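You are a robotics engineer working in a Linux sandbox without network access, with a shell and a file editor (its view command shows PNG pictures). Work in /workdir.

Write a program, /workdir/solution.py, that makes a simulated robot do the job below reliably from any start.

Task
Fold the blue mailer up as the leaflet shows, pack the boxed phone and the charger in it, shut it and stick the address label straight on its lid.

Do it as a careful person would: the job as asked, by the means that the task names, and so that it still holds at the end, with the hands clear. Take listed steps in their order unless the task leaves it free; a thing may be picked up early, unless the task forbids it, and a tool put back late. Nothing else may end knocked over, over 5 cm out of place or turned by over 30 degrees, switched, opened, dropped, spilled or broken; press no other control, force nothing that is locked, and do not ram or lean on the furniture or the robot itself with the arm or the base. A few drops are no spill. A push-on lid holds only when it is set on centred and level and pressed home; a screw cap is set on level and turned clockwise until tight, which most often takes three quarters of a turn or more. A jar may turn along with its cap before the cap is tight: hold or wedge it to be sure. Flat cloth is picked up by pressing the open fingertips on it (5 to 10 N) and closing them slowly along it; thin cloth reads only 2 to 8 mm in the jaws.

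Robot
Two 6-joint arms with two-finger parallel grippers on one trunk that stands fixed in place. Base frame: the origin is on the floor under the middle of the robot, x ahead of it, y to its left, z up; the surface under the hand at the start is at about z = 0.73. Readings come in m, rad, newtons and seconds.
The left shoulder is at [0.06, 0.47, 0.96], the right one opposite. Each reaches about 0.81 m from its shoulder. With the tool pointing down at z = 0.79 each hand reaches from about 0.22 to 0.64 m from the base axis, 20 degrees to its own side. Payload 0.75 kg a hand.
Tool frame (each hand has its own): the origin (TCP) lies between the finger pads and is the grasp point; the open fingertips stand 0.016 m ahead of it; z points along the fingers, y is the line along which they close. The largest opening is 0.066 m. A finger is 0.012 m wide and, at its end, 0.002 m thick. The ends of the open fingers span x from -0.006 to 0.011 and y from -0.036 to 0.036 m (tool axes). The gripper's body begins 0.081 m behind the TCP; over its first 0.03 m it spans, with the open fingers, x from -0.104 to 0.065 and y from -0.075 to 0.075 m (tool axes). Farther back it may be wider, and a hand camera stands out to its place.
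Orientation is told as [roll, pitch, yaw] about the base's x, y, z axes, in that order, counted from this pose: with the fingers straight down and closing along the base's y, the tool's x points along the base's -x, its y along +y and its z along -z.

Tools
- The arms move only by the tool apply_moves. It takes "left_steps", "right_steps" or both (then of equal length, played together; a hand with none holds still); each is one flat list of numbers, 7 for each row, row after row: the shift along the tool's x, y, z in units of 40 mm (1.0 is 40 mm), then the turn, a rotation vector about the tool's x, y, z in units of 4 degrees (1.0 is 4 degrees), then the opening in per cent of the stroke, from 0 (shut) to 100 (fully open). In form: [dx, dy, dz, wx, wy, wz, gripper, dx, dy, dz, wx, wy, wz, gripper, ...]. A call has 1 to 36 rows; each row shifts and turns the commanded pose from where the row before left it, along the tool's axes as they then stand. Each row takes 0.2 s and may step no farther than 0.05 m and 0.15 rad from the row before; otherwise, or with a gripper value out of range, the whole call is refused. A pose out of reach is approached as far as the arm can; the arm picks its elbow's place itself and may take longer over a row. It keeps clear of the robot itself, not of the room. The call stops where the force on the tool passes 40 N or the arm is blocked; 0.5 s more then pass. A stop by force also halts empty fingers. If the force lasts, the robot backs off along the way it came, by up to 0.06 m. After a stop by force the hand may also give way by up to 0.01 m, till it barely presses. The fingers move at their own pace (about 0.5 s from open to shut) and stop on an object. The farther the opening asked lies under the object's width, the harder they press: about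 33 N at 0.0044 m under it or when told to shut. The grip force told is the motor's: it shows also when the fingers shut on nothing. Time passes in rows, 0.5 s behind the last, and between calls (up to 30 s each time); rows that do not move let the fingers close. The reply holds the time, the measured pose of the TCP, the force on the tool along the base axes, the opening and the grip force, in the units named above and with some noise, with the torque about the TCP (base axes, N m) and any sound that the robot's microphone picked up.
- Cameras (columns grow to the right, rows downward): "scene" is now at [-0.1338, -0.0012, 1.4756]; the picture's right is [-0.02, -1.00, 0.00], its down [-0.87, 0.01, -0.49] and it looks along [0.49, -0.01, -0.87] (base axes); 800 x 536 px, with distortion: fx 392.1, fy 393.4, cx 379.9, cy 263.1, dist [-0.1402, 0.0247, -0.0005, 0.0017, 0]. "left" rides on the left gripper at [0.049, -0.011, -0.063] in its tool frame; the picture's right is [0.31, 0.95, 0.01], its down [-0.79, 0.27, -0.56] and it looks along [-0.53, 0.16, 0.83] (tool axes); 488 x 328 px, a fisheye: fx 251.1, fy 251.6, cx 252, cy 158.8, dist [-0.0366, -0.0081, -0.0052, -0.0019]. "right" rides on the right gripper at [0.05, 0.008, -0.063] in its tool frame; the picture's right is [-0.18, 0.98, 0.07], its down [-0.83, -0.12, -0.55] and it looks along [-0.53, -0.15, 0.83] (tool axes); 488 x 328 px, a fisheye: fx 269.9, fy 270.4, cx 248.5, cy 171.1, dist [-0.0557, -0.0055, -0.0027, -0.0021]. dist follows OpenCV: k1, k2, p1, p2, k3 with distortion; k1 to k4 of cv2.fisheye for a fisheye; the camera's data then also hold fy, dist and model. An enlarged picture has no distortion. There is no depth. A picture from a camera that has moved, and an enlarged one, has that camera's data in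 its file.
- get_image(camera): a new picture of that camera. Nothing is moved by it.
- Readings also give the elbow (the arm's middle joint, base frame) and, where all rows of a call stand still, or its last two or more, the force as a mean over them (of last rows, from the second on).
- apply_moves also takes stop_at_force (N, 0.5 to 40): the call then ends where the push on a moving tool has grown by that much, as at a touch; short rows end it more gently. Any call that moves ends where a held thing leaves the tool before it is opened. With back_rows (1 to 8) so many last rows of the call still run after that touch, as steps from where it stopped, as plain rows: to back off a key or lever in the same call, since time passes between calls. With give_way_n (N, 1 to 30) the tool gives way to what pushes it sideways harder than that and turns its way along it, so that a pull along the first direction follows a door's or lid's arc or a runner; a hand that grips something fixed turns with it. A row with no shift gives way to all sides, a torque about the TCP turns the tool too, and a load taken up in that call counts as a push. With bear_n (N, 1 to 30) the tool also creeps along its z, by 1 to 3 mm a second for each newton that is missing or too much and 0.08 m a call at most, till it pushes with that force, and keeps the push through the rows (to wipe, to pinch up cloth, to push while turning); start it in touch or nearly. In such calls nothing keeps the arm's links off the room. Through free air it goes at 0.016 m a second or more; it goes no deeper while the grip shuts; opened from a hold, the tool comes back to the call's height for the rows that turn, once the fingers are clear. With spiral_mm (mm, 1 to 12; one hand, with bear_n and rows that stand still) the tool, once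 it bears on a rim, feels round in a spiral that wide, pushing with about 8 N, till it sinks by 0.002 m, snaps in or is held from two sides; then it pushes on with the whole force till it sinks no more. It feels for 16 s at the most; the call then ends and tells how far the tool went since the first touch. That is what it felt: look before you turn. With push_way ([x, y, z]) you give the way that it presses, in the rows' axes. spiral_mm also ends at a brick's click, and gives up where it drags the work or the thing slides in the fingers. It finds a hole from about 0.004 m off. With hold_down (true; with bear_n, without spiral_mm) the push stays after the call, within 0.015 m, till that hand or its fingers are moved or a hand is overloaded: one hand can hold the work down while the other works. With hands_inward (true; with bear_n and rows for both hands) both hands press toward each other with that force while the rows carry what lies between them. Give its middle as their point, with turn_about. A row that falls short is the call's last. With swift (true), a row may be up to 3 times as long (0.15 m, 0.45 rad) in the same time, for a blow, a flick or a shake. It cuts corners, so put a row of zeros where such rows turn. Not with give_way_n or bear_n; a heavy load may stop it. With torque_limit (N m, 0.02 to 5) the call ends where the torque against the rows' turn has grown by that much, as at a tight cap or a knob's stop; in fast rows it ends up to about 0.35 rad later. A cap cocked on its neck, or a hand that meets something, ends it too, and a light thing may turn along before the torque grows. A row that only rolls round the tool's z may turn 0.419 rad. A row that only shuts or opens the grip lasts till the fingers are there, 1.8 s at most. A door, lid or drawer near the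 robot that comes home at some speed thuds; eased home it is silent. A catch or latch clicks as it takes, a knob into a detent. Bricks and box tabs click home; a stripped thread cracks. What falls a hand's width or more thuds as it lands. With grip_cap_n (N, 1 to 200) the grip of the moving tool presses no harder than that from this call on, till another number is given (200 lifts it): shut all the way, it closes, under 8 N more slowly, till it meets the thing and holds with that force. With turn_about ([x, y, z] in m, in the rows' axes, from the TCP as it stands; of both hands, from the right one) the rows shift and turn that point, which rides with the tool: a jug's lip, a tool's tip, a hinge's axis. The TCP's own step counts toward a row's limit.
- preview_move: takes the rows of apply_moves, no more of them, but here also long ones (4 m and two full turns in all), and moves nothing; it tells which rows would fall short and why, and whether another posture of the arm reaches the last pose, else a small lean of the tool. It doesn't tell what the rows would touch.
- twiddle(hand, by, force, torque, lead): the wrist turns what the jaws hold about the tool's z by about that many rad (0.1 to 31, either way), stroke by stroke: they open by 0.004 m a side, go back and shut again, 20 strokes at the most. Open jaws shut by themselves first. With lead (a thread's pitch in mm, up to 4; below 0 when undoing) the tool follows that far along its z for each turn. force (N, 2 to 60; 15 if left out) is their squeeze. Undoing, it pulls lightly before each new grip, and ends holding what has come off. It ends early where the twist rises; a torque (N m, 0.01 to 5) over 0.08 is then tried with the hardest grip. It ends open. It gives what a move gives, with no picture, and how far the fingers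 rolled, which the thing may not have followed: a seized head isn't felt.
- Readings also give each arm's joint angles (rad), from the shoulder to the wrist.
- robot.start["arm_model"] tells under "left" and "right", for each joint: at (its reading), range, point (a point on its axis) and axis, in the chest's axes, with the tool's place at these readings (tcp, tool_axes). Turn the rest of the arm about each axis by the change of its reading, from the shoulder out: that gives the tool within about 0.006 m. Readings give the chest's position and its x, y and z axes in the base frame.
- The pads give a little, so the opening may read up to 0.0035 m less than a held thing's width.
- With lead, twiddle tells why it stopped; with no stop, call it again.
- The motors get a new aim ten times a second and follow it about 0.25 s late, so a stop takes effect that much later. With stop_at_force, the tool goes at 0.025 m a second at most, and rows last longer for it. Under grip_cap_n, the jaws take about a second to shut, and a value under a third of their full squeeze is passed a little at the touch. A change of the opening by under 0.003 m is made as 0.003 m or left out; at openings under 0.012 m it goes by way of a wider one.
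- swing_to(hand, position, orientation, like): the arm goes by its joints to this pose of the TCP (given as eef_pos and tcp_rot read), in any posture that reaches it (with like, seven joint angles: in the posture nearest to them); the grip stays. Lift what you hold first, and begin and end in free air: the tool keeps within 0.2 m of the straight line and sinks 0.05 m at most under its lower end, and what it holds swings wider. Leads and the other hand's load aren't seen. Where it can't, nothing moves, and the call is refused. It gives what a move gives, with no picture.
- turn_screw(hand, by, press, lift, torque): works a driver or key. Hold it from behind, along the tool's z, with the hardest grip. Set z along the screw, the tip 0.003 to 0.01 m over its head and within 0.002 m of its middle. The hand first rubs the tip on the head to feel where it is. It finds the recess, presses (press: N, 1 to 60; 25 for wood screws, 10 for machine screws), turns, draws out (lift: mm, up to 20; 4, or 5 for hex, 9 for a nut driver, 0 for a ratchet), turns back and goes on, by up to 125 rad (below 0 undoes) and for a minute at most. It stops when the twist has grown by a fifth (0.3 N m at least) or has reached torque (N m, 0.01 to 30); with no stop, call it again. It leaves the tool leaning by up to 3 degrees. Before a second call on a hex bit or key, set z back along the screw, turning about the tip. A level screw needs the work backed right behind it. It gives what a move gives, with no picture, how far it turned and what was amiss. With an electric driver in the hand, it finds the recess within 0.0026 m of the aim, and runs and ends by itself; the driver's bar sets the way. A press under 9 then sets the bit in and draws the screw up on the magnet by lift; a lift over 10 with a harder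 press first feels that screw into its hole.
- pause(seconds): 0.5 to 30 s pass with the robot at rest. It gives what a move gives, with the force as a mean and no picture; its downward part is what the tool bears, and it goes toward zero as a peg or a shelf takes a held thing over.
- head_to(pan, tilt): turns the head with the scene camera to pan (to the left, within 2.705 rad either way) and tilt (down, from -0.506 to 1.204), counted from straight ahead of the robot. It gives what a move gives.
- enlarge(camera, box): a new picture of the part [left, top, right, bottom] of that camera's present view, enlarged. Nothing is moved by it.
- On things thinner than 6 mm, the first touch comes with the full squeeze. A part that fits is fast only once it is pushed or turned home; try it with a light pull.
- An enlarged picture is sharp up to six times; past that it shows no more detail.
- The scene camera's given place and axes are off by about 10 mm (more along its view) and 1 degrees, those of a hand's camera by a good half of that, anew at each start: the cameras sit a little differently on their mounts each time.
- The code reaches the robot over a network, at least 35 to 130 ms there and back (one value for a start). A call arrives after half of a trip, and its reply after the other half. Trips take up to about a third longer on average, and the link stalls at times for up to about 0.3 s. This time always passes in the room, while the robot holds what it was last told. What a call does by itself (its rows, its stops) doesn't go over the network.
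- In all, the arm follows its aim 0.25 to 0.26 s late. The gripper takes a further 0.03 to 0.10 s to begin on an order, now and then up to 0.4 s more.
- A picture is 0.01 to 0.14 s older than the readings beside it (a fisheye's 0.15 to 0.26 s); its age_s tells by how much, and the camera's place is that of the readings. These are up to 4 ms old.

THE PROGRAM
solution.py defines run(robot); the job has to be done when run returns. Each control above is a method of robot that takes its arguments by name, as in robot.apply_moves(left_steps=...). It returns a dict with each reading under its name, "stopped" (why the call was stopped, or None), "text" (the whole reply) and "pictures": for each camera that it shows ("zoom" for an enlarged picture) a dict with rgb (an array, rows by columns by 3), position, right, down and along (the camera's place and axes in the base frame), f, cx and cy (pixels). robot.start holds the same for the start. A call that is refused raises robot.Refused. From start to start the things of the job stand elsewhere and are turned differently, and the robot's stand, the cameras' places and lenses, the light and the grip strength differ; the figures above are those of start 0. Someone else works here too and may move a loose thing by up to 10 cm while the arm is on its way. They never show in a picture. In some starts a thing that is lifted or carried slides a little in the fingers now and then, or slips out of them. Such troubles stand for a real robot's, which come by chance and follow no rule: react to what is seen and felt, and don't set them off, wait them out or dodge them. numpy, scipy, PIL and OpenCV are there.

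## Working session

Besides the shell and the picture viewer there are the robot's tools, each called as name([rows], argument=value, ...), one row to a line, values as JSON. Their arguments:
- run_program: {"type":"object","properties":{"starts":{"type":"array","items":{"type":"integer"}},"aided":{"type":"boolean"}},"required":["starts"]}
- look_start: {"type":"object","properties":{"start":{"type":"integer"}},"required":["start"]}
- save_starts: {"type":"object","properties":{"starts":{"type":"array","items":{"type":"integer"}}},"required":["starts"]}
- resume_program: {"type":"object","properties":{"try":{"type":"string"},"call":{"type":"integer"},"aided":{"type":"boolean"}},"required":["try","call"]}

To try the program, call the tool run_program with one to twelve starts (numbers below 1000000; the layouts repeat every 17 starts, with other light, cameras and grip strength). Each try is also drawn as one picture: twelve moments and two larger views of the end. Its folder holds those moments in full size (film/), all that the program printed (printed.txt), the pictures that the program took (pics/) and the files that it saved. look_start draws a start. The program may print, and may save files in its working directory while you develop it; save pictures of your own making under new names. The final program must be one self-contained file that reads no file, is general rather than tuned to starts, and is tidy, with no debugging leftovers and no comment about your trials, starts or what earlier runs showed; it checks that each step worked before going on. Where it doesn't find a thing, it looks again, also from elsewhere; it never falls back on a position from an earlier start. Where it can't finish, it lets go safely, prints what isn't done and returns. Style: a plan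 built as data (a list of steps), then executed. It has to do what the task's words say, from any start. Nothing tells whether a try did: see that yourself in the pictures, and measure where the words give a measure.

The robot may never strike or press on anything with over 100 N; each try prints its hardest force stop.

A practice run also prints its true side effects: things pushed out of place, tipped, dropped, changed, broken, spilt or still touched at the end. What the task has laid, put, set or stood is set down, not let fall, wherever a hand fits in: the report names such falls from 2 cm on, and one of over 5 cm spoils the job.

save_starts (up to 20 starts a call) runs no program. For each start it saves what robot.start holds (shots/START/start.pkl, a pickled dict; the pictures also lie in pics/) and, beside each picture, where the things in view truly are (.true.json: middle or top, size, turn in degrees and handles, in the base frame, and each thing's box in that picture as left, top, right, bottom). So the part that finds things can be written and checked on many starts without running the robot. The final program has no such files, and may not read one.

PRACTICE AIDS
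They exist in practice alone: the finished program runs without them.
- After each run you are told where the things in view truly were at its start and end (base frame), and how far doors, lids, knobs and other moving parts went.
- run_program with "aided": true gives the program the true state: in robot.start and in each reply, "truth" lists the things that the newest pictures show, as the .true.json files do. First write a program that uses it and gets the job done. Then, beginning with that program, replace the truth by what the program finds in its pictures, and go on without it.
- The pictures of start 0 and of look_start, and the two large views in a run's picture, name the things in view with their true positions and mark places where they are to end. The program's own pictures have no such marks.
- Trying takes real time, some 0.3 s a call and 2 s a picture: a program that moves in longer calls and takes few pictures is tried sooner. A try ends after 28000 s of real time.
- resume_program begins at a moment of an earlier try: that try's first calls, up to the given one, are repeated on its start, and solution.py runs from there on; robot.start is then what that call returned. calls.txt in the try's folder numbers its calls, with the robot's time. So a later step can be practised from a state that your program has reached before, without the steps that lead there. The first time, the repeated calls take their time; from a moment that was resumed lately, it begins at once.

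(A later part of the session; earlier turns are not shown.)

```bash
cd /workdir && ls && wc -l src/* exp/* && cat build.sh && cat src/a_base.py src/b_arms.py
```

```text
__pycache__
build.sh
cal2.py
dry.py
ed
exp
fit1.py
fit2.py
fit3.py
fit4.py
fit5.py
fit6.py
fit7.py
fit8.py
geo0.py
geo1.py
last.sh
lib.py
log.sh
mkout.py
mont.py
old
opt.py
pics
runs
shots
show.sh
solution.py
src
start0
sub.py
t1.py
th1.py
top.py
tr.sh
tr1.py
tr2.py
vis.py
   190 src/a_base.py
   197 src/b_arms.py
    63 src/c_cam.py
   139 src/d_blank.py
    73 src/e_panels.py
   176 src/f_track.py
    84 src/g_things.py
   623 src/h_job.py
   255 src/i_plan.py
     3 exp/all.py
    44 exp/blank.py
    11 exp/cal.py
   106 exp/dev.py
    31 exp/e1.py
    21 exp/e10.py
    23 exp/e11.py
    21 exp/e12.py
    20 exp/e13.py
    19 exp/e14.py
    13 exp/e15.py
    17 exp/e16.py
    34 exp/e17.py
    33 exp/e18.py
    32 exp/e19.py
    29 exp/e2.py
    11 exp/e20.py
     8 exp/e21.py
    12 exp/e22.py
    10 exp/e23.py
    20 exp/e24.py
    21 exp/e25.py
    18 exp/e26.py
    16 exp/e27.py
    24 exp/e28.py
    15 exp/e29.py
    31 exp/e3.py
    16 exp/e30.py
    19 exp/e31.py
    20 exp/e32.py
    30 exp/e4.py
    32 exp/e5.py
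    18 exp/e6.py
    35 exp/e7.py
    23 exp/e8.py
    27 exp/e9.py
    25 exp/geo.py
     2 exp/r.py
    28 exp/raw.py
   110 exp/s1.py
    35 exp/truth.py
  2863 total
#!/bin/bash
cd /workdir; cat src/*.py exp/dev.py "$@" > solution.py; python3 -m py_compile solution.py
"""Fold the blue mailer, pack the boxed phone and the charger in it, shut it and stick the label on its lid.

Poses are 4 x 4 matrices in metres. Places on the mailer are written in millimetres and degrees in its own frame:
the origin is under the middle of its floor, X points to the lid, Y to the left and Z up.
"""
import copy
import re
from collections import namedtuple
from itertools import product

import cv2
import numpy as np
from scipy import ndimage
from scipy.optimize import least_squares
from scipy.spatial.transform import Rotation

HANDS = ("left", "right")
SIDE = {"left": 1.0, "right": -1.0}
OTHER = {"left": "right", "right": "left"}
DOWN = np.diag([-1.0, 1.0, -1.0])
EX, EY, EZ = np.eye(3)
TIP = 0.016
STROKE = 0.066


class Trouble(Exception):
    """A step can't go on as planned."""


# Geometry

def mm(*values):
    return np.array(values, float) / 1000


def unit(v):
    v = np.asarray(v, float)
    return v / np.linalg.norm(v)


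def wrap(angle):
    return (angle + np.pi) % (2 * np.pi) - np.pi


def rotv(v):
    return cv2.Rodrigues(np.asarray(v, float))[0]


def turn(axis, degrees):
    return rotv(unit(axis) * np.radians(degrees))


def logv(R):
    return Rotation.from_matrix(R).as_rotvec()


def pose(R=np.eye(3), p=(0, 0, 0)):
    T = np.eye(4)
    T[:3, :3], T[:3, 3] = R, p
    return T


def inv(T):
    return pose(T[:3, :3].T, -T[:3, :3].T @ T[:3, 3])


def apply(T, points):
    return np.asarray(points, float) @ T[:3, :3].T + T[:3, 3]


def twist(x):
    return pose(rotv(x[3:6]), x[:3])


def blend(A, B, s):
    return pose(A[:3, :3] @ rotv(s * logv(A[:3, :3].T @ B[:3, :3])), A[:3, 3] + s * (B[:3, 3] - A[:3, 3]))


def about(axis, angle):
    """The rotation about a unit axis, for one angle (rad) or an array of them."""
    K, angle = np.cross(np.eye(3), axis), np.asarray(angle)[..., None, None]
    return np.eye(3) + np.sin(angle) * K + (1 - np.cos(angle)) * (K @ K)


def rot_y(angle):
    return about(EY, angle)


def rot_z(angle):
    return about(EZ, angle)


def flat_pose(x, y, z, yaw):
    return pose(rot_z(yaw), (x, y, z))


def yaw_of(T):
    return np.arctan2(T[1, 0], T[0, 0])


def lean(azimuth, tilt, spin):
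    """Tool axes of a hand that leans by tilt toward azimuth; spin is where its camera's side points when upright."""
    a = np.radians(azimuth)
    return turn((-np.sin(a), np.cos(a), 0), tilt) @ turn(EZ, spin + 180) @ DOWN


def tilted(back, out, spin):
    return lean(np.degrees(np.arctan2(out, back)), np.hypot(back, out), spin)


def attitude(T):
    """The hand's lean, as a level rotation vector, and its spin."""
    axis = np.cross(-EZ, T[:3, 2])
    tilt = axis / (np.linalg.norm(axis) + 1e-12) * np.arccos(np.clip(-T[2, 2], -1, 1))
    return np.array([*tilt[:2], yaw_of(rotv(-tilt) @ T[:3, :3] @ DOWN)])


def span(start, end, step):
    """Evenly spaced values from start to end, no farther apart than step."""
    return np.linspace(start, end, 2 + int(abs(end - start) / step))


# The arms

UPPER = np.array([0.0596, 0.0, 0.3])
FORE, HAND_LENGTH = 0.3, 0.1997
LIMITS = np.array([[-3.05, 3.05], [-1.81, 1.22], [0.3, 3.1], [-3.05, 3.05], [0.2, 2.19], [-3.05, 3.05]])


def shoulder(hand):
    return np.array([0.06, 0.47 * SIDE[hand], 0.96])


def forward(hand, q):
    """Pose of the TCP, and each joint's point and axis."""
    s = SIDE[hand]
    R1 = rot_z(-s * q[0])
    R2 = R1 @ rot_y(q[1])
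    R3 = R2 @ rot_y(q[2])
    R4 = R3 @ rot_z(-s * q[3])
    R5 = R4 @ rot_y(q[4])
    R6 = R5 @ rot_z(-s * q[5])
    base = shoulder(hand)
    elbow = base + R2 @ UPPER
    wrist = elbow + R3[:, 2] * FORE
    points = np.array([base, base, elbow, wrist, wrist, wrist])
    axes = np.array([-s * EZ, R1[:, 1], R1[:, 1], -s * R3[:, 2], R4[:, 1], -s * R5[:, 2]])
    return pose(R6, wrist + R6[:, 2] * HAND_LENGTH), points, axes


def inverse(hand, T):
    """Joint angles for one or many TCP poses; a pose out of reach gives a straight elbow."""
    s = SIDE[hand]
    x, y, z = np.moveaxis(T[..., :3, 3] - T[..., :3, 2] * HAND_LENGTH - shoulder(hand), -1, 0)
    a, bend = np.linalg.norm(UPPER), np.arctan2(UPPER[0], UPPER[2])
    d = np.clip(np.sqrt(x * x + y * y + z * z), 0.02, a + FORE - 1e-6)
    azimuth = np.arctan2(y, x)
    q1 = np.arctan2(np.hypot(x, y), z) - np.arccos((a * a + d * d - FORE ** 2) / (2 * a * d)) - bend
    q2 = np.pi - np.arccos((a * a + FORE ** 2 - d * d) / (2 * a * FORE)) + bend
    M = rot_y(-q1 - q2) @ rot_z(-azimuth) @ T[..., :3, :3]
    return np.stack([-s * azimuth, q1, q2, -s * np.arctan2(M[..., 1, 2], M[..., 0, 2]),
                     np.arccos(np.clip(M[..., 2, 2], -1, 1)), -s * np.arctan2(M[..., 2, 1], -M[..., 2, 0])], -1)


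def read_pose(reply, hand):
    return pose(Rotation.from_euler("xyz", reply[hand + "_tcp_rot"]).as_matrix() @ DOWN, reply[hand + "_eef_pos"])


def read_joints(reply, hand):
    return np.delete(reply[hand + "_joint angles"], 2)


def cuboid(xs, ys, zs):
    return mm(*product(xs, ys, zs))


def hand_parts(hand, opening):
    """The corners of the fingers, rail, cameras and motor, in the tool's frame."""
    y = 500 * opening
    finger = np.stack([cuboid((-28, 28), (y, y + 22), (-44,)), cuboid((-4, 8), (y, y + 2), (16,))], 1).reshape(8, 3)
    root = cuboid((-28, 28), (y, y + 22), (-81, -44))
    return np.array([finger, finger * [1, -1, 1], root, root * [1, -1, 1], cuboid((-24, 24), (-75, 75), (-105, -81)),
                     cuboid((38, 70), (-30 * SIDE[hand], 0), (-86, -58)), cuboid((-104, -35), (-22, 22), (-125, -85)),
                     cuboid((-33, 33), (-35, 35), (-220, -81))])


def wireframe(parts, count=9):
    """Points along the edges of solids that are given by their eight corners."""
    a, b = np.array([(i, i | bit) for i in range(8) for bit in (1, 2, 4) if not i & bit]).T
    return np.linspace(parts[..., a, :], parts[..., b, :], count).reshape(-1, 3)


def gravity_load(hand, q):
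    T, points, axes = forward(hand, q)
    load = np.zeros(6)
    for mass, centre, n in ((0.8, 0.4 * points[1] + 0.6 * points[2], 2), (0.9, 0.4 * points[2] + 0.6 * points[3], 3),
                            (0.8, points[3] + 0.08 * T[:3, 2], 6)):
        arm = centre - points[:n]
        load[:n] += 9.81 * mass * (arm[:, 0] * axes[:n, 1] - arm[:, 1] * axes[:n, 0])
    return load


class Aim:
    """A true pose of the TCP, and the force (base axes) that the hand is to exert at a point of the tool."""

    def __init__(self, T, force=(0, 0, 0), at=(0, 0, TIP), opening=None):
        self.T, self.force, self.at, self.opening = T, np.array(force, float), np.array(at, float), opening

    def toward(self, other, s, change):
        mixed = attitude(self.T) + s * change
        R = rotv([*mixed[:2], 0]) @ rot_z(mixed[2]) @ DOWN
        point = (1 - s) * apply(self.T, other.at) + s * apply(other.T, other.at)
        opening = self.opening if other.opening is None else (1 - s) * self.opening + s * other.opening
        return Aim(pose(R, point - R @ other.at), (1 - s) * self.force + s * other.force, other.at, opening)


def turn_between(hand, A, B):
    """The change of attitude that leads from pose A to pose B within the range of the wrist."""
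    change = attitude(B) - attitude(A)
    roll = SIDE[hand] * (inverse(hand, B)[5] - inverse(hand, A)[5])
    change[2] = roll + wrap(change[2] - roll)
    return change


class Arm:
    """What is known of one arm: its command, the errors of its encoders and camera, and its lag."""

    LAG = np.array([[0.7, -3, 0, -1.2], [-1, -9.3, 3.2, -1.4], [-2.2, -5.5, 2.3, -1],
                    [-0.8, -3.5, 6, -1.2], [-1, -5.5, -2, -2], [1, -4, 0, 0]]) / 1000
    LAG_SPREAD = np.array([[1, 1.5, 0.01, 0.01], [3, 4, 0.6, 0.5], [3, 3, 0.8, 0.6],
                           [1.5, 2, 3, 1], [1.5, 2, 3, 1], [1.5, 2, 0.01, 0.01]]) / 1000

    STIFFNESS = np.array([160.0, 190.0, 400.0, 64.0, 128.0, 20.0])

    def __init__(self, hand):
        self.hand = hand
        self.strain = np.zeros(6)
        self.offsets = np.zeros(6)
        self.mount = np.zeros(6)
        self.way = np.zeros(6)
        self.lag = self.LAG.copy()
        self.lags_seen = []
        self.opening = STROKE
        self.command = self.goal = self.q = None
        self.adrift = True

    def lag_terms(self, q, way):
        load = gravity_load(self.hand, q)
        return np.column_stack([np.ones(6), way, load, way * np.abs(load - 0.8 * self.strain * self.STIFFNESS)])

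    def learn_lag(self, reply):
        q = inverse(self.hand, read_pose(reply, self.hand))
        asked = inverse(self.hand, self.command)
        if q[4] < 0.3:
            return
        self.lags_seen.append((self.lag_terms(self.q, self.way), q - asked))
        terms, seen = (np.array(x) for x in zip(*self.lags_seen))
        for j in range(6):
            weight = (np.abs(terms[:, j, 1]) > 0.99) / 0.003
            A = np.vstack([terms[:, j] * weight[:, None], np.diag(1 / self.LAG_SPREAD[j])])
            b = np.concatenate([seen[:, j] * weight, self.LAG[j] / self.LAG_SPREAD[j]])
            self.lag[j] = np.linalg.lstsq(A, b, rcond=None)[0]

    def reaches(self, T):
        q = inverse(self.hand, T) - self.offsets
        return ((LIMITS[:, 0] < q) & (q < LIMITS[:, 1])).all()

    def command_for(self, goal):
        """Advance to this aim and give the pose that has to be commanded for it."""
        q = inverse(self.hand, goal.T)
        _, points, axes = forward(self.hand, q)
        strain = (np.cross(apply(goal.T, goal.at) - points, goal.force) * axes).sum(1) / self.STIFFNESS
        self.way = np.clip(self.way + (q + strain - self.q - self.strain) / 0.002, -1, 1)
        self.q, self.goal, self.strain = q, goal, strain
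        return forward(self.hand, q + strain - self.offsets - (self.lag_terms(q, self.way) * self.lag).sum(1))[0]


class Body:
    """Moves the hands along true poses and takes pictures with true camera poses."""

    def __init__(self, robot):
        self.robot = robot
        self.reply = robot.start
        self.arms = {hand: Arm(hand) for hand in HANDS}
        self.head_error = np.zeros(6)
        self.clicks = 0

    def call(self, name, **arguments):
        try:
            self.reply = getattr(self.robot, name)(**arguments)
        except self.robot.Refused as refusal:
            for hand in HANDS:
                self.resync(hand)
            raise Trouble(str(refusal)) from refusal
        self.clicks += "click" in (self.reply.get("heard") or "")
        return self.reply

    def joints(self, hand):
        coarse = read_joints(self.reply, hand)
        fine = inverse(hand, read_pose(self.reply, hand))
        return fine if np.abs(fine - coarse).max() < 0.01 else coarse

    def where(self, hand):
        return forward(hand, self.joints(hand) + self.arms[hand].offsets)[0]

    def resync(self, hand):
        """Take up a hand's state after a stop; its command is known only roughly until its next swing."""
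        arm = self.arms[hand]
        arm.q, arm.way, arm.strain = self.joints(hand) + arm.offsets, np.zeros(6), np.zeros(6)
        arm.command, arm.adrift = arm.command_for(Aim(self.where(hand))), True

    def swing(self, hand, T):
        arm = self.arms[hand]
        arm.q = self.joints(hand) + arm.offsets
        arm.command, arm.adrift = arm.command_for(Aim(T)), False
        self.call("swing_to", hand=hand, position=arm.command[:3, 3].tolist(), like=np.insert(arm.q, 2, 0).tolist(),
                  orientation=Rotation.from_matrix(arm.command[:3, :3] @ DOWN).as_euler("xyz").tolist())

    def waypoints(self, paths, step, rest):
        """The aims of all moving hands for each row."""
        starts = [Aim(a.goal.T, a.goal.force, opening=a.opening) for a in map(self.arms.get, paths)]
        for i in range(max(map(len, paths.values())) + rest):
            ends = [path[min(i, len(path) - 1)] for path in paths.values()]
            turns = [turn_between(hand, A.T, B.T) for hand, A, B in zip(paths, starts, ends)]
            n = 1 + int(max(max(np.linalg.norm(apply(B.T, B.at) - apply(A.T, B.at)) / step,
                                np.linalg.norm(change) / min(0.135, 0.03 + 8 * step),
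                                np.linalg.norm(B.force - A.force) / 6) for A, B, change in zip(starts, ends, turns)))
            paces = np.array([0.5] + [1] * (n - 1) + [0.5, 0.2] if n > 1 and step > 0.01 else [1] * n)
            for s in np.cumsum(paces) / paces.sum():
                aims = [A.toward(B, s, change) for A, B, change in zip(starts, ends, turns)]
                yield aims
            starts = aims

    def move(self, paths, step=0.03, grip=None, rest=0, carrying=False, **options):
        """Follow the aims of one or both hands."""
        arms = [self.arms[hand] for hand in paths]
        for hand, opening in (grip or {}).items():
            self.arms[hand].opening = opening
        todo = list(self.waypoints(paths, step, rest))
        for aims in todo:
            for hand, aim in zip(paths, aims):
                if not self.arms[hand].reaches(aim.T):
                    raise Trouble(f"the {hand} hand can't reach {np.round(aim.T[:3, 3], 3)} {inverse(hand, aim.T)}")
        while todo:
            rows, counts = {arm.hand + "_steps": [] for arm in arms}, []
            for count, aims in enumerate(todo, 1):
                old = [arm.command for arm in arms]
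                new = [arm.command_for(aim) for arm, aim in zip(arms, aims)]
                parts = 1 + int(max(max(np.linalg.norm(B[:3, 3] - A[:3, 3]) / 0.049,
                                        np.linalg.norm(logv(A[:3, :3].T @ B[:3, :3])) / 0.149)
                                    for A, B in zip(old, new)))
                for arm, aim, A, B in zip(arms, aims, old, new):
                    arm.opening = np.clip(aim.opening, 0, STROKE)
                    for part in range(1, parts + 1):
                        D = inv(arm.command) @ blend(A, B, part / parts)
                        arm.command = blend(A, B, part / parts)
                        rows[arm.hand + "_steps"] += [*D[:3, 3] / 0.04, *np.degrees(logv(D[:3, :3])) / 4,
                                                      100 * arm.opening / STROKE]
                counts += [count] * parts
                if len(counts) > 33:
                    break
            stopped = self.call("apply_moves", **rows, **options)["stopped"]
            if stopped:
                for hand in HANDS:
                    self.resync(hand)
                if carrying or "held thing left" not in stopped:
                    raise Trouble(stopped.split(";")[0])
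                row = re.search(r"row (\d+)", stopped)
                counts = counts[:int(row[1])] if row else counts
            todo = todo[counts[-1]:]

    def look(self, camera, box=None):
        if box is None:
            view = View(self.robot.get_image(camera=camera)["pictures"][camera])
        else:
            view = View(self.robot.enlarge(camera=camera, box=[int(v) for v in box])["pictures"]["zoom"])
        view.camera, view.told = camera, view.T
        if camera in HANDS:
            view.q, view.told = self.joints(camera), inv(read_pose(self.reply, camera)) @ view.T
        view.T = self.camera_pose(view)
        return view

    def camera_pose(self, view):
        if view.camera == "scene":
            return view.told @ twist(self.head_error)
        arm = self.arms[view.camera]
        return forward(view.camera, view.q + arm.offsets)[0] @ view.told @ twist(arm.mount)
```

```bash
cd /workdir && cat src/c_cam.py src/d_blank.py
```

```text
# The cameras

class View:
    """One picture with its lens; T is the camera's pose (right, down, along)."""

    def __init__(self, picture):
        self.rgb = np.asarray(picture["rgb"], np.float32)
        axes = np.column_stack([picture[k] for k in ("right", "down", "along")])
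        self.T = pose(Rotation.from_matrix(axes).as_matrix(), picture["position"])
        self.f = np.array([picture["f"], picture.get("fy") or picture["f"]], float)
        self.c = np.array([picture["cx"], picture["cy"]], float)
        self.fisheye = picture.get("model") == "fisheye"
        self.k = np.zeros(5) if picture.get("dist") is None else np.asarray(picture["dist"], float)
        self.size = np.array(self.rgb.shape[1::-1])

    def project(self, points, T=None):
        P = apply(inv(self.T if T is None else T), points)
        k = self.k
        if self.fisheye:
            r = np.hypot(P[..., 0], P[..., 1]) + 1e-12
            t = np.minimum(np.arctan2(r, P[..., 2]), 1.3)
            scale = t * (1 + t ** 2 * (k[0] + t ** 2 * (k[1] + t ** 2 * (k[2] + t ** 2 * k[3])))) / r
            return P[..., :2] * (scale * np.where(t < 1.3, 1, 3))[..., None] * self.f + self.c
        x, y = np.moveaxis(P[..., :2] / np.maximum(P[..., 2:], 1e-3), -1, 0)
        r2 = np.minimum(x * x + y * y, 2.5)
        g = 1 + r2 * (k[0] + r2 * (k[1] + r2 * k[4]))
        return np.stack([x * g + 2 * k[2] * x * y + k[3] * (r2 + 2 * x * x),
                         y * g + 2 * k[3] * x * y + k[2] * (r2 + 2 * y * y)], -1) * self.f + self.c

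    def rays(self, pixels):
        """Unit rays in the camera's own axes."""
        K = np.array([[self.f[0], 0, self.c[0]], [0, self.f[1], self.c[1]], [0, 0, 1]])
        pixels = np.asarray(pixels, float).reshape(-1, 1, 2)
        if self.fisheye:
            flat = cv2.fisheye.undistortPoints(pixels, K, self.k)
        else:
            flat = cv2.undistortPointsIter(pixels, K, self.k, None, None, (cv2.TERM_CRITERIA_COUNT, 20, 0))
        rays = np.column_stack([flat[:, 0], np.ones(len(flat))])
        return rays / np.linalg.norm(rays, axis=1, keepdims=True)

    def on_plane(self, pixels, z, T=None):
        T = self.T if T is None else T
        rays = self.rays(pixels) @ T[:3, :3].T
        return T[:3, 3] + rays * ((z - T[2, 3]) / np.minimum(rays[:, 2:], -0.02))

    def inside(self, pixels, margin=3):
        return ((pixels >= margin) & (pixels <= self.size - 1 - margin)).all(-1)


def sample(image, pixels):
    pixels = np.asarray(pixels, np.float32)
    return cv2.remap(image, pixels[..., 0], pixels[..., 1], cv2.INTER_LINEAR, borderMode=cv2.BORDER_REPLICATE)


def blueness(rgb):
    return np.minimum(rgb[..., 2] - 0.5 * (rgb[..., 0] + rgb[..., 1]), 3.0 * (rgb[..., 2] - rgb[..., 1]))


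def blue_mask(rgb):
    rgb = cv2.GaussianBlur(rgb, (0, 0), 1.0)
    return blueness(rgb) > 0.24 * rgb[..., 2] + 6


# The flat blank, which also serves to calibrate the arms and cameras

CARD = 0.003
HALF_OUTLINE = np.array([
    (-99, 0), (-100.5, 5.5), (-104.5, 9.5), (-110, 11), (-110, 90), (-108.3, 90), (-106.8, 112.3), (-92.1, 136.8),
    (-58, 136.8), (-54.7, 133), (-54.7, 91), (-53, 91), (-53, 152.3), (-49.2, 152.3), (-49, 159), (-45.9, 215.1),
    (-11, 215.1), (11, 215.1), (45.9, 215.1), (49, 159), (49.2, 152.3), (53, 152.3), (53, 91), (54.7, 91), (54.7, 133),
    (58, 136.8), (92.1, 136.8), (106.8, 112.3), (108.3, 90), (110, 90), (110, 82.5), (111.5, 82.5), (115.3, 94.6),
    (121.4, 105.4), (131.2, 115.3), (142.5, 124.3), (155.5, 131.8), (185.5, 131.8), (203.2, 82.9), (209.5, 82.9),
    (209.5, 77.7), (241.5, 77.7), (249.6, 75.5), (256.4, 70.6), (261, 63.5), (262.6, 56), (262.6, 0)]) / 1000
OUTLINE = np.vstack([HALF_OUTLINE, HALF_OUTLINE[-2:0:-1] * [1, -1]])


def outline_samples():
    points, along = [], []
    for a, b in zip(OUTLINE, np.roll(OUTLINE, -1, 0)):
        length, (x, y) = np.linalg.norm(b - a), np.abs(a + b) / 2
        if length < 0.006 or x < 0.002 or (0.052 < x < 0.056 and y < 0.125):
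            continue
        n = max(1, int((length - 0.003) / 0.004))
        for s in 0.0015 + (np.arange(n) + 0.5) / n * (length - 0.003):
            points.append([*a + (b - a) * s / length, CARD])
            along.append([*(b - a) / length, 0])
    return np.array(points), np.array(along), np.cross(EZ, along)


RIM, RIM_ALONG, RIM_OUT = outline_samples()


def outline_distance_map():
    filled = cv2.fillPoly(np.zeros((1000, 1000), np.uint8), [np.round(OUTLINE * 1000 + 500).astype(np.int32)], 1)
    filled = cv2.morphologyEx(filled, cv2.MORPH_CLOSE, np.ones((3, 3), np.uint8))
    return (ndimage.distance_transform_edt(1 - filled) - ndimage.distance_transform_edt(filled)) / 1000


OUTLINE_DISTANCE = outline_distance_map()


def find_blank(view, z):
    """Rough pose of the flat blank from the blue in a picture, and the share of it that was seen."""
    cell, half = 0.004, 75
    xs, ys = np.arange(-0.25, 1.05, cell), np.arange(-0.8, 0.8, cell)
    pixels = view.project(np.stack([*np.meshgrid(xs, ys), np.full((len(ys), len(xs)), z)], -1))
    blue = sample(blue_mask(view.rgb).astype(np.float32), pixels) * view.inside(pixels)
    best = (-1, None)
    for yaw in np.radians(np.arange(-180, 180, 3)):
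        corners = np.round(OUTLINE @ rot_z(yaw)[:2, :2].T / cell + half).astype(np.int32)
        shape = cv2.fillPoly(np.zeros((2 * half + 1,) * 2, np.float32), [corners], 1)
        scores = cv2.matchTemplate(blue, 2 * shape - cv2.dilate(shape, np.ones((9, 9))), cv2.TM_CCORR) / shape.sum()
        _, score, _, (i, j) = cv2.minMaxLoc(scores)
        if score > best[0]:
            best = (score, flat_pose(xs[i + half], ys[j + half], z, yaw))
    return best[1], best[0]


def rim_edges(view, T, reach):
    """Where the blank's rim really shows near where a camera at T (in the blank's frame) should see it."""
    at = view.project(RIM, T)
    tangent = view.project(RIM + 1e-4 * RIM_ALONG, T) - at
    normal = tangent[:, ::-1] * [-1, 1] / (np.linalg.norm(tangent, axis=1, keepdims=True) + 1e-12)
    normal *= np.sign((normal * (view.project(RIM + 1e-4 * RIM_OUT, T) - at)).sum(1, keepdims=True))
    steps = np.arange(-reach - 4, reach + 4.01, 0.5)
    colours = sample(view.rgb, at[:, None] + steps[:, None] * normal[:, None])
    blue = blueness(colours)
    fall = -ndimage.gaussian_filter1d(blue, 2, axis=1, order=1)
    i, k = np.arange(len(at)), fall[:, 8:-8].argmax(1) + 8
    a, b, c = fall[i, k - 1], fall[i, k], fall[i, k + 1]
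    shift = steps[k] + 0.5 * np.clip(0.5 * (a - c) / (a - 2 * b + c - 1e-9), -1, 1)
    good = (view.inside(at, 8) & (blue[i, k - 6] > 0.2 * colours[i, k - 6, 2] + 6) & (b >= np.maximum(a, c))
            & (blue[i, k + 7] < 0.5 * blue[i, k - 6]) & (colours[i, k + 8, 0] > 1.3 * colours[i, k - 6, 0] + 10))
    return RIM[good], (at + normal * shift[:, None])[good], normal[good]


def edge_errors(view, T, edges):
    points, pixels, normals = edges
    return ((view.project(points, T) - pixels) * normals).sum(1)


def match_blank(view, blank):
    """The blank's rim as this picture shows it, or None if it doesn't show enough of it."""
    T = inv(blank) @ view.T
    mask = cv2.morphologyEx(blue_mask(view.rgb).astype(np.uint8), cv2.MORPH_CLOSE, np.ones((3, 3), np.uint8))
    contours = [c[:, 0] for c in cv2.findContours(mask, cv2.RETR_EXTERNAL, cv2.CHAIN_APPROX_NONE)[0]
                if cv2.contourArea(c) > 1500]
    if not contours:
        return None
    pixels = np.vstack(contours)[::3]
    beside = cv2.dilate(view.rgb[..., 0], np.ones((9, 9), np.uint8))[pixels[:, 1], pixels[:, 0]]
    pixels = pixels[view.inside(pixels) & (beside > 1.4 * np.median(view.rgb[..., 0][mask > 0]) + 15)]
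    if len(pixels) < 40:
        return None
    rays = view.rays(pixels)
    scale = [0.01] * 3 + [0.05] * 3

    def off_outline(x):
        C = T @ twist(x)
        way = rays @ C[:3, :3].T
        far = (CARD - C[2, 3]) / np.minimum(way[:, 2], -0.05)
        hits = (C[:3, 3] + way * far[:, None]) * 1000 + 500
        off = ndimage.map_coordinates(OUTLINE_DISTANCE, [hits[:, 1], hits[:, 0]], order=1, mode="nearest")
        return np.concatenate([off / far * view.f[0] * np.sqrt(np.abs(way[:, 2])), x[:3] / 0.003, x[3:] / 0.02])

    x = np.zeros(6)
    for tolerance in (25, 10, 3, 1):
        x = least_squares(off_outline, x, loss="cauchy", f_scale=tolerance, x_scale=scale, max_nfev=25).x
    T = T @ twist(x)
    for reach in (5, 3, 2):
        edges = rim_edges(view, T, reach)
        if len(edges[0]) < 40:
            return None
        fit = least_squares(lambda x: edge_errors(view, T @ twist(x), edges), np.zeros(6), loss="cauchy",
                            f_scale=0.6, x_scale=scale, max_nfev=25)
        T = T @ twist(fit.x)
    good = np.abs(fit.fun) < 1.2
    return tuple(part[good] for part in edges) if good.mean() > 0.75 else None


def calibrate(body, sightings, blank):
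    """Fit the encoders' offsets, the cameras' seats and the blank's pose to all pictures of the blank."""
    spread = np.concatenate([np.radians([0.7, 0.5, 0.6, 2.5, 1.5, 1.5]), [0.005] * 3, np.radians([0.5] * 3)] * 2
                            + [[0.008] * 3, np.radians([0.8] * 3)])

    def take(x):
        for i, hand in enumerate(HANDS):
            body.arms[hand].offsets, body.arms[hand].mount = x[12 * i:12 * i + 6], x[12 * i + 6:12 * i + 12]
        body.head_error = x[24:30]
        return flat_pose(*x[30:])

    def errors(x):
        back = inv(take(x))
        return np.concatenate([edge_errors(view, back @ body.camera_pose(view), edges) / 2
                               for view, edges in sightings] + [x[:30] / spread])

    now = np.concatenate([part for arm in body.arms.values() for part in (arm.offsets, arm.mount)]
                         + [body.head_error, blank[:3, 3], [yaw_of(blank)]])
    fit = least_squares(errors, now, x_scale=0.01, max_nfev=15)
    return take(fit.x), 2 * np.median(np.abs(fit.fun[:-30]))
```

```bash
cd /workdir && cat src/e_panels.py src/f_track.py src/g_things.py
```

```text
# The mailer as panels on creases

def both_halves(*half):
    return [*half, *((x, -y) for x, y in half[::-1])]


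def panel_table():
    """Each panel's parent, a point and the direction of its crease, and its corners, all in the flat blank."""
    table = {
        "floor": (None, (0, 0), EX, both_halves((-51.5, 93.4), (51.5, 93.4))),
        "front": ("floor", (-51.5, 0), EY, both_halves((-99, 0), (-102.2, 7.8), (-110, 11), (-110, 90), (-51.5, 90))[1:]),
        "back": ("floor", (51.5, 0), -EY, both_halves((51.5, 90), (110, 90))),
        "lid": ("back", (110.4, 0), -EY, both_halves((110.4, 82.5), (209.5, 82.5))),
        "flap": ("lid", (209.5, 0), -EY, both_halves((209.5, 77.7), (241.5, 77.7), (249.6, 75.5), (256.4, 70.6),
                                                     (261, 63.5), (262.6, 56)))}
    ear = [(54.7, 90), (54.7, 133), (58, 136.8), (92.1, 136.8), (106.8, 112.3), (108.3, 90)]
    for side, s in SIDE.items():
        for name, parent, y, corners in (
                ("front ear", "front", 90, [(-x, y) for x, y in ear[::-1]]), ("back ear", "back", 90, ear),
                ("outer", "floor", 93.4, [(-53, 93.4), (-53, 152.3), (53, 152.3), (53, 93.4)]),
                ("top", side + " outer", 152.3, [(-49.2, 152.3), (-49, 159), (49, 159), (49.2, 152.3)]),
                ("inner", side + " top", 159, [(-49, 159), (-45.9, 215.1), (45.9, 215.1), (49, 159)]),
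                ("wing", "lid", 82, [(111.5, 82), (115.3, 94.6), (121.4, 105.4), (131.2, 115.3), (142.5, 124.3),
                                     (155.5, 131.8), (185.5, 131.8), (203.5, 82)])):
            table[f"{side} {name}"] = (parent, (0, s * y), s * EX, [(x, s * y) for x, y in corners][::int(s)])
    return {name: (parent, mm(*pivot, 1.5), axis, mm(*corners)) for name, (parent, pivot, axis, corners) in table.items()}


PANELS = panel_table()


def crease_angle(name, angles):
    """The angle given for an inner wall is that of its whole roll, which it shares with the wall's top."""
    side, _, part = name.partition(" ")
    if part not in ("top", "inner"):
        return angles.get(name, 0)
    roll = angles.get(side + " inner", 0)
    return min(0.75 * roll, 90) if part == "top" else max(0.25 * roll, roll - 90)


def panel_pose(name, angles):
    """Carries points of the flat blank to where they are with the creases at these angles (degrees)."""
    parent, pivot, axis, _ = PANELS[name]
    if parent is None:
        return np.eye(4)
    R = rotv(axis * np.radians(crease_angle(name, angles)))
    return panel_pose(parent, angles) @ pose(R, pivot - R @ pivot)


def slab(name, angles):
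    """The corners of a panel's outer and inner face."""
    corners = PANELS[name][3]
    return apply(panel_pose(name, angles), [np.column_stack([corners, [z] * len(corners)]) for z in (0, CARD)])


def spot(panel, angles, point):
    """Where a point of the flat blank lies now (mm), and the normal of its panel's inner face."""
    T = panel_pose(panel, angles)
    return 1000 * apply(T, mm(*point)), T[:3, 2]


FINGER = np.array([(2 + x * (6 + 0.36 * up), y * (2 + 0.33 * up), -up)
                   for up in range(0, 61, 2) for x in (-1, 0, 1) for y in (0, 1)])


def touching(panel, angles, place, axes, fingers=(-1, 1)):
    """As spot, for a fingertip over a place on a panel's outer face when the finger just touches that face."""
    points = np.vstack([FINGER * [1, f, 1] for f in fingers]) @ axes.T @ panel_pose(panel, angles)[:3, :3] + [*place, 0]
    corners = np.float32(1000 * PANELS[panel][3])
    depth = max([z for x, y, z in points if cv2.pointPolygonTest(corners, (x, y), False) > 0], default=0)
    return spot(panel, angles, (*place, -depth))


# Following the mailer in the scene camera's pictures

def crease_range(name):
    ranges = {"ear": (-25, 135), "inner": (-15, 183), "outer": (-1, 93), "lid": (-70, 93), "wing": (-30, 130),
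              "flap": (-30, 130)}
    return ranges.get(name.split()[-1], (-1, 120))


CREASES = [name for name in PANELS if name != "floor" and not name.endswith("top")]


def panel_at(points):
    """The number of the panel at places of the flat blank, -1 for none."""
    cells = np.clip(np.round(points[..., :2] * 2000 + 600), 0, 1199).astype(int)
    return PANEL_MAP[cells[..., 1], cells[..., 0]]


def panel_rims():
    """A map of the panels, and points round each panel with its number and the way out of it."""
    panel_map, rows = np.full((1200, 1200), -1, np.int16), []
    for number, (*_, corners) in enumerate(PANELS.values()):
        cv2.fillPoly(panel_map, [np.round(corners * 2000 + 600).astype(np.int32)], number)
        sense = np.sign(cv2.contourArea(np.float32(corners), oriented=True))
        for a, b in zip(corners, np.roll(corners, -1, 0)):
            n = max(1, round(np.linalg.norm(b - a) / 0.005))
            rows += [(number, [*a + (b - a) * (i + 0.5) / n, CARD / 2], sense * np.cross([*unit(b - a), 0], EZ))
                     for i in range(n)]
    return panel_map, *map(np.array, zip(*rows))


PANEL_MAP, EDGE_PANEL, EDGE, EDGE_OUT = panel_rims()
EDGE_IS_CUT = (panel_at(EDGE + 0.001 * EDGE_OUT) < 0) & (np.abs(EDGE[:, 0]) > 0.056)


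def disc(radius):
    return cv2.getStructuringElement(cv2.MORPH_ELLIPSE, (2 * radius + 1,) * 2)


def distance_to(mask):
    return cv2.distanceTransform(np.uint8(mask == 0), cv2.DIST_L2, cv2.DIST_MASK_PRECISE)


def lookup(image, pixels):
    return ndimage.map_coordinates(image, pixels.T[::-1], order=1, mode="nearest")


class Shape:
    """The mailer in one state (x and y in mm, then its turn and the creases in degrees), as a camera would see it."""

    def __init__(self, state, table, view):
        self.view, self.angles = view, dict(zip(CREASES, state[3:]))
        poses = {"floor": flat_pose(*state[:2] / 1000, table, np.radians(state[2]))}
        for name, (parent, pivot, axis, _) in list(PANELS.items())[1:]:
            R = rotv(axis * np.radians(crease_angle(name, self.angles)))
            poses[name] = poses[parent] @ pose(R, pivot - R @ pivot)
        self.poses = np.array(list(poses.values()))
        self.eyes = np.einsum("pij,pi->pj", self.poses[:, :3, :3], view.T[:3, 3] - self.poses[:, :3, 3])
        self.facing = np.sign(self.eyes[:, 2] - CARD / 2) * CARD / 2

    def edge_points(self, chosen, on_face=False):
        T, lift = self.poses[EDGE_PANEL[chosen]], on_face * self.facing[EDGE_PANEL[chosen], None] * EZ
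        return np.einsum("nij,nj->ni", T[:, :3, :3], EDGE[chosen] + lift) + T[:, :3, 3]

    def silhouette(self, scale=1):
        image = np.zeros(self.view.size[::-1] // scale, np.uint8)
        faces = [corners @ T[:3, :2].T + T[:3, 2] * (CARD / 2 + z) + T[:3, 3]
                 for (*_, corners), T, z in zip(PANELS.values(), self.poses, self.facing)]
        pixels = np.round(((self.view.project(np.vstack(faces)) + 0.5) / scale - 0.5) * 16).astype(np.int32)
        for face in np.split(pixels, np.cumsum([len(face) for face in faces[:-1]])):
            cv2.fillPoly(image, [face], 1, shift=4)
        return image

    def outline(self):
        """The edge points that lie on the silhouette's border."""
        inner = cv2.erode(cv2.dilate(self.silhouette(), disc(6)), disc(8))
        return np.flatnonzero(lookup(np.float32(inner), self.view.project(self.edge_points(slice(None), True))) < 0.5)

    def cuts(self):
        """The points of cut edges that face the camera with no panel in between."""
        sight = self.eyes[EDGE_PANEL] - EDGE
        chosen = np.flatnonzero(EDGE_IS_CUT & ((sight * EDGE_OUT).sum(1) > 0.3 * np.linalg.norm(sight, axis=1)))
        local = (self.edge_points(chosen) - self.poses[:, None, :3, 3]) @ self.poses[:, :3, :3]
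        sight = self.eyes[:, None] - local
        share = (CARD / 2 - local[..., 2:]) / sight[..., 2:]
        hidden = (share[..., 0] > 0.003) & (panel_at(local + share * sight) == np.arange(len(PANELS))[:, None])
        return chosen[~hidden.any(0)]


class Tracker:
    """Fits the mailer's state to the blue in one picture and to the thin brown lines of its cut edges."""

    def __init__(self, view, table, hidden, other_blue):
        self.view, self.table = view, table
        blue, level = np.uint8(blue_mask(view.rgb)), blueness(cv2.GaussianBlur(view.rgb, (0, 0), 1))
        past_halfway = 2 * level > cv2.dilate(level, disc(4)) + cv2.erode(level, disc(4))
        blue = cv2.erode(blue, disc(2)) | cv2.dilate(blue, disc(2)) & past_halfway
        card = cv2.morphologyEx(cv2.morphologyEx(blue, cv2.MORPH_CLOSE, disc(6)), cv2.MORPH_OPEN, disc(2))
        dark = np.uint8(view.rgb.max(2) < 0.55 * np.median(view.rgb[..., 2][card > 0]))
        enclosed = ndimage.binary_fill_holes(card | cv2.morphologyEx(dark, cv2.MORPH_OPEN, disc(4)) & ~hidden)
        hidden = (hidden | enclosed) & (card == 0)
        unknown = np.pad((hidden | other_blue & (card > 0))[1:-1, 1:-1], 1, constant_values=True)
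        self.card = np.float32(2.0 * card - 1) * ~unknown
        self.clear = distance_to(unknown)
        self.to_outline = cv2.GaussianBlur(distance_to(card) - distance_to(1 - card) + card - 0.5, (0, 0), 1)
        warmth = cv2.GaussianBlur(view.rgb[..., 0] - 0.8 * view.rgb[..., 2], (0, 0), 1.5)
        lines = (cv2.morphologyEx(warmth, cv2.MORPH_TOPHAT, disc(7)) > 12) & (warmth > 0) & (self.to_outline < -2)
        self.to_cut = cv2.GaussianBlur(distance_to(lines) - distance_to(~lines), (0, 0), 1.5) + 2.5
        self.cut = (np.exp(-(self.to_cut / 6) ** 2) - 0.4) * (self.to_outline < -4) * (self.clear > 3)
        self.coarse = cv2.resize(self.card, tuple(view.size // 2), interpolation=cv2.INTER_AREA)

    def shape(self, state):
        return Shape(state, self.table, self.view)

    def score(self, state):
        shape = self.shape(state)
        cuts = self.view.project(shape.edge_points(shape.cuts()))
        return 4 * np.vdot(self.coarse, np.float32(shape.silhouette(2))) + 100 * lookup(self.cut, cuts).sum()

    def search(self, state):
        """The state with the mailer pushed and turned to where its silhouette fits best."""
        card = np.pad(cv2.resize(self.card, tuple(self.view.size // 4), interpolation=cv2.INTER_AREA), 50)
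        middle, trials = np.array([*state[:2] / 1000, self.table]), [state]
        for yaw in range(-32, 33, 4):
            trial = state + yaw * np.eye(len(state))[2]
            fit = cv2.matchTemplate(card, np.float32(self.shape(trial).silhouette(4)), cv2.TM_CCORR)
            shift = 4 * (np.array(cv2.minMaxLoc(fit)[3]) - 50)
            trial[:2] = 1000 * self.view.on_plane(self.view.project(middle) + shift, self.table)[0, :2]
            trials.append(trial)
        return max(trials, key=self.score)

    def scan(self, state, name, expected, trust):
        """The state with one crease at the angle that fits best; a tie goes to the expected angle."""
        i = 3 + CREASES.index(name)
        trials = [np.r_[state[:i], angle, state[i + 1:]] for angle in (state[i], *span(*crease_range(name), 5))]
        return max(trials, key=lambda trial: self.score(trial) - trust * np.log1p(abs(trial[i] - expected[i]) / 5))

    def refine(self, state, expected, spread, tolerances):
        def errors(x):
            shape = self.shape(x)
            off = np.r_[lookup(self.to_outline, self.view.project(shape.edge_points(outline, True))),
                        lookup(self.to_cut, self.view.project(shape.edge_points(cuts)))]
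            return np.r_[off / np.hypot(1, off / tolerance), 3 * (x - expected) / spread]

        low, high = np.array([(-np.inf, np.inf)] * 3 + [crease_range(name) for name in CREASES]).T
        for tolerance in tolerances:
            shape = self.shape(state)
            outline, cuts = shape.outline(), shape.cuts()
            pixels = self.view.project(shape.edge_points(outline, True))
            outline = outline[lookup(self.clear, pixels) > 2 + np.abs(lookup(self.to_outline, pixels))]
            cuts = np.setdiff1d(cuts[lookup(self.cut, self.view.project(shape.edge_points(cuts))) != 0], outline)
            state = least_squares(errors, np.clip(state, low + 0.1, high - 0.1), bounds=(low, high), max_nfev=8).x
        return state

    def fit(self, before, expected, changed):
        """Begin at the expected state; if that doesn't explain the picture, also as if the last step had failed."""
        spread = np.array([20, 20, 8] + [25 if name in changed else 5 if abs(angle) > 5 else 1.5
                                         for name, angle in zip(CREASES, expected[3:])])
        fits = []
        for share, moved in product((1, 0, 0.5), (True, False)):
            state = np.r_[expected[:3], (before + share * (expected - before))[3:]]
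            state = self.search(state) if moved else state
            for names, tolerances in ((changed, (8, 4)), (CREASES, (5, 2.5, 1.5))):
                for name in names:
                    state = self.scan(state, name, expected, 30 if name in changed else 200)
                state = self.refine(state, expected, np.hypot(spread, state - expected), tolerances)
            fits.append(state)
            if self.misfit(state) < 0.008:
                break
        return max(fits, key=self.score)

    def misfit(self, state):
        """The share of the card that a state doesn't account for."""
        wrong = np.uint8(self.card * (2.0 * self.shape(state).silhouette() - 1) < 0)
        return cv2.morphologyEx(wrong, cv2.MORPH_OPEN, disc(3)).sum() / max(1, (self.card > 0).sum())


# The phone, the charger and the label's feeder

PHONE, CHARGER, LABEL = "boxed phone", "charger", "address label"
FEEDER_HEIGHT = 0.0755


class Block(namedtuple("Block", "T size")):
    """An upright cuboid; T is the pose of the middle of its top, with x along its length."""

    def clearance(self, points):
        inside = apply(inv(self.T), points)
        return np.maximum((np.abs(inside[..., :2]) - self.size[:2] / 2).max(-1), inside[..., 2])

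    def points(self):
        return apply(self.T, wireframe(cuboid((-500, 500), (-500, 500), (-1000, 0)) * self.size))


def feeder_of(label):
    return Block(label.T @ pose(p=mm(45, 0, 0)), mm(118, 120, 75))


PLATFORM = Block(pose(p=(-0.31, 0, 0.833)), np.array([1.0, 2.0, 0.1]))
BACKDROP = Block(pose(p=(1.1, 0, 1.1)), np.array([1.0, 2.0, 0.4]))

# A thing's usual size, the height of the outline that it shows and that outline's size, and its least contrast.
Look = namedtuple("Look", "size height outline contrast")
LOOKS = {PHONE: Look(mm(132, 56, 17), 0.017, mm(132, 56), 0.06),
         CHARGER: Look(mm(57, 41, 17), 0.0085, mm(62, 46), 0.4),
         LABEL: Look(mm(76, 56, 0), FEEDER_HEIGHT, mm(76, 56), 0.4)}


def standing_out(name, rgb):
    """A picture in which the thing is lighter than what lies round it."""
    red, green, blue = np.moveaxis(np.log(cv2.GaussianBlur(rgb, (0, 0), 0.7) + 10), -1, 0)
    if name == PHONE:
        return (green + blue) / 2 + np.clip(2 * (np.minimum(green, blue) - red) - 0.1, 0, 0.4)
    if name == CHARGER:
        return -np.where(blue_mask(rgb), np.percentile(blue, 70), np.maximum(red, blue))
    return red


def find_outline(view, name, T, reach, turns, hidden):
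    """The best place for a thing's outline in the plane of T, within reach of it, and how well its four sides show."""
    look, cell = LOOKS[name], 0.002
    light, (a, b) = standing_out(name, view.rgb), np.round(look.outline / 2 / cell).astype(int)
    band = 3 if name == CHARGER else 1
    half = np.hypot(*reach) + look.outline[0] / 2 + 0.02
    grid = np.stack([*np.meshgrid(*[np.arange(-half, half, cell)] * 2, [0], indexing="ij")], -1)[:, :, 0]
    best = (-np.inf, T)
    for yaw in np.radians(turns):
        places = grid @ rot_z(yaw).T
        pixels = view.project(apply(T, places))
        top, seen = sample(light, pixels), view.inside(pixels) & (sample(np.uint8(hidden), pixels) == 0)
        sides = []
        for (axis, far, length), s in product(((0, a, (2 * b - 3, 1)), (1, b, (1, 2 * a - 3))), (1, -1)):
            step = np.tanh((np.roll(top, s * band, axis) - np.roll(top, -s * (band + 1), axis)) / look.contrast)
            sides.append(np.roll(cv2.blur(step * seen, length), -s * far, axis))
        score = np.where((np.abs(places[..., :2]) <= reach).all(-1), 0.75 * np.mean(sides, 0) + 0.25 * np.min(sides, 0), -1)
        if score.max() > best[0]:
            best = (score.max(), T @ pose(rot_z(yaw), places.reshape(-1, 3)[score.argmax()]))
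    return best[::-1]


def fit_outline(view, name, T, outline, ends=1.0):
    """The exact pose and size of an outline that lies near T, and the share of it that shows."""
    light, steps = standing_out(name, view.rgb), np.arange(-8, 8.01, 0.25)
    normals = np.repeat([EX, -EX, EY, -EY], [10, 10, 20, 20], 0)
    along = np.cross(EZ, normals) * np.concatenate([np.linspace(-0.8, 0.8, n) for n in (10, 10, 20, 20)])[:, None]
    size = 1000 * np.array([*outline, 0])
    for width in (5, 2.5):
        rim = (normals + along) * size / 2
        pixels = view.project(apply(T, (rim[:, None] + steps[:, None] * normals[:, None]) / 1000))
        fall = -8 * ndimage.gaussian_filter1d(sample(light, pixels), 2, axis=1, order=1) / LOOKS[name].contrast
        weighted = np.log1p(np.maximum(fall, 0)) / (1 + 0.3 * (steps / width) ** 2)
        good = (weighted.max(1) > 0.25) & view.inside(pixels).all(1)
        terms = np.column_stack([normals[:, :2], np.cross(rim, normals)[:, 2] / 50 * np.where(normals[:, 0], ends, 1),
                                 np.abs(normals[:, :2]) / 2])[good]
        fit = least_squares(lambda x: np.r_[terms @ x - steps[weighted.argmax(1)][good], 0.02 * x[:3],
                                            np.tile(0.2 * (x[3:] + size[:2] - 1000 * outline), 6)],
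                            np.zeros(5), loss="soft_l1" if width > 3 else "cauchy", f_scale=0.5)
        T, size = T @ flat_pose(*fit.x[:2] / 1000, 0, fit.x[2] / 50), size + [*fit.x[3:], 0]
    return T, size[:2] / 1000, (np.abs(fit.fun[:good.sum()]) < 1).sum() / len(good)
```

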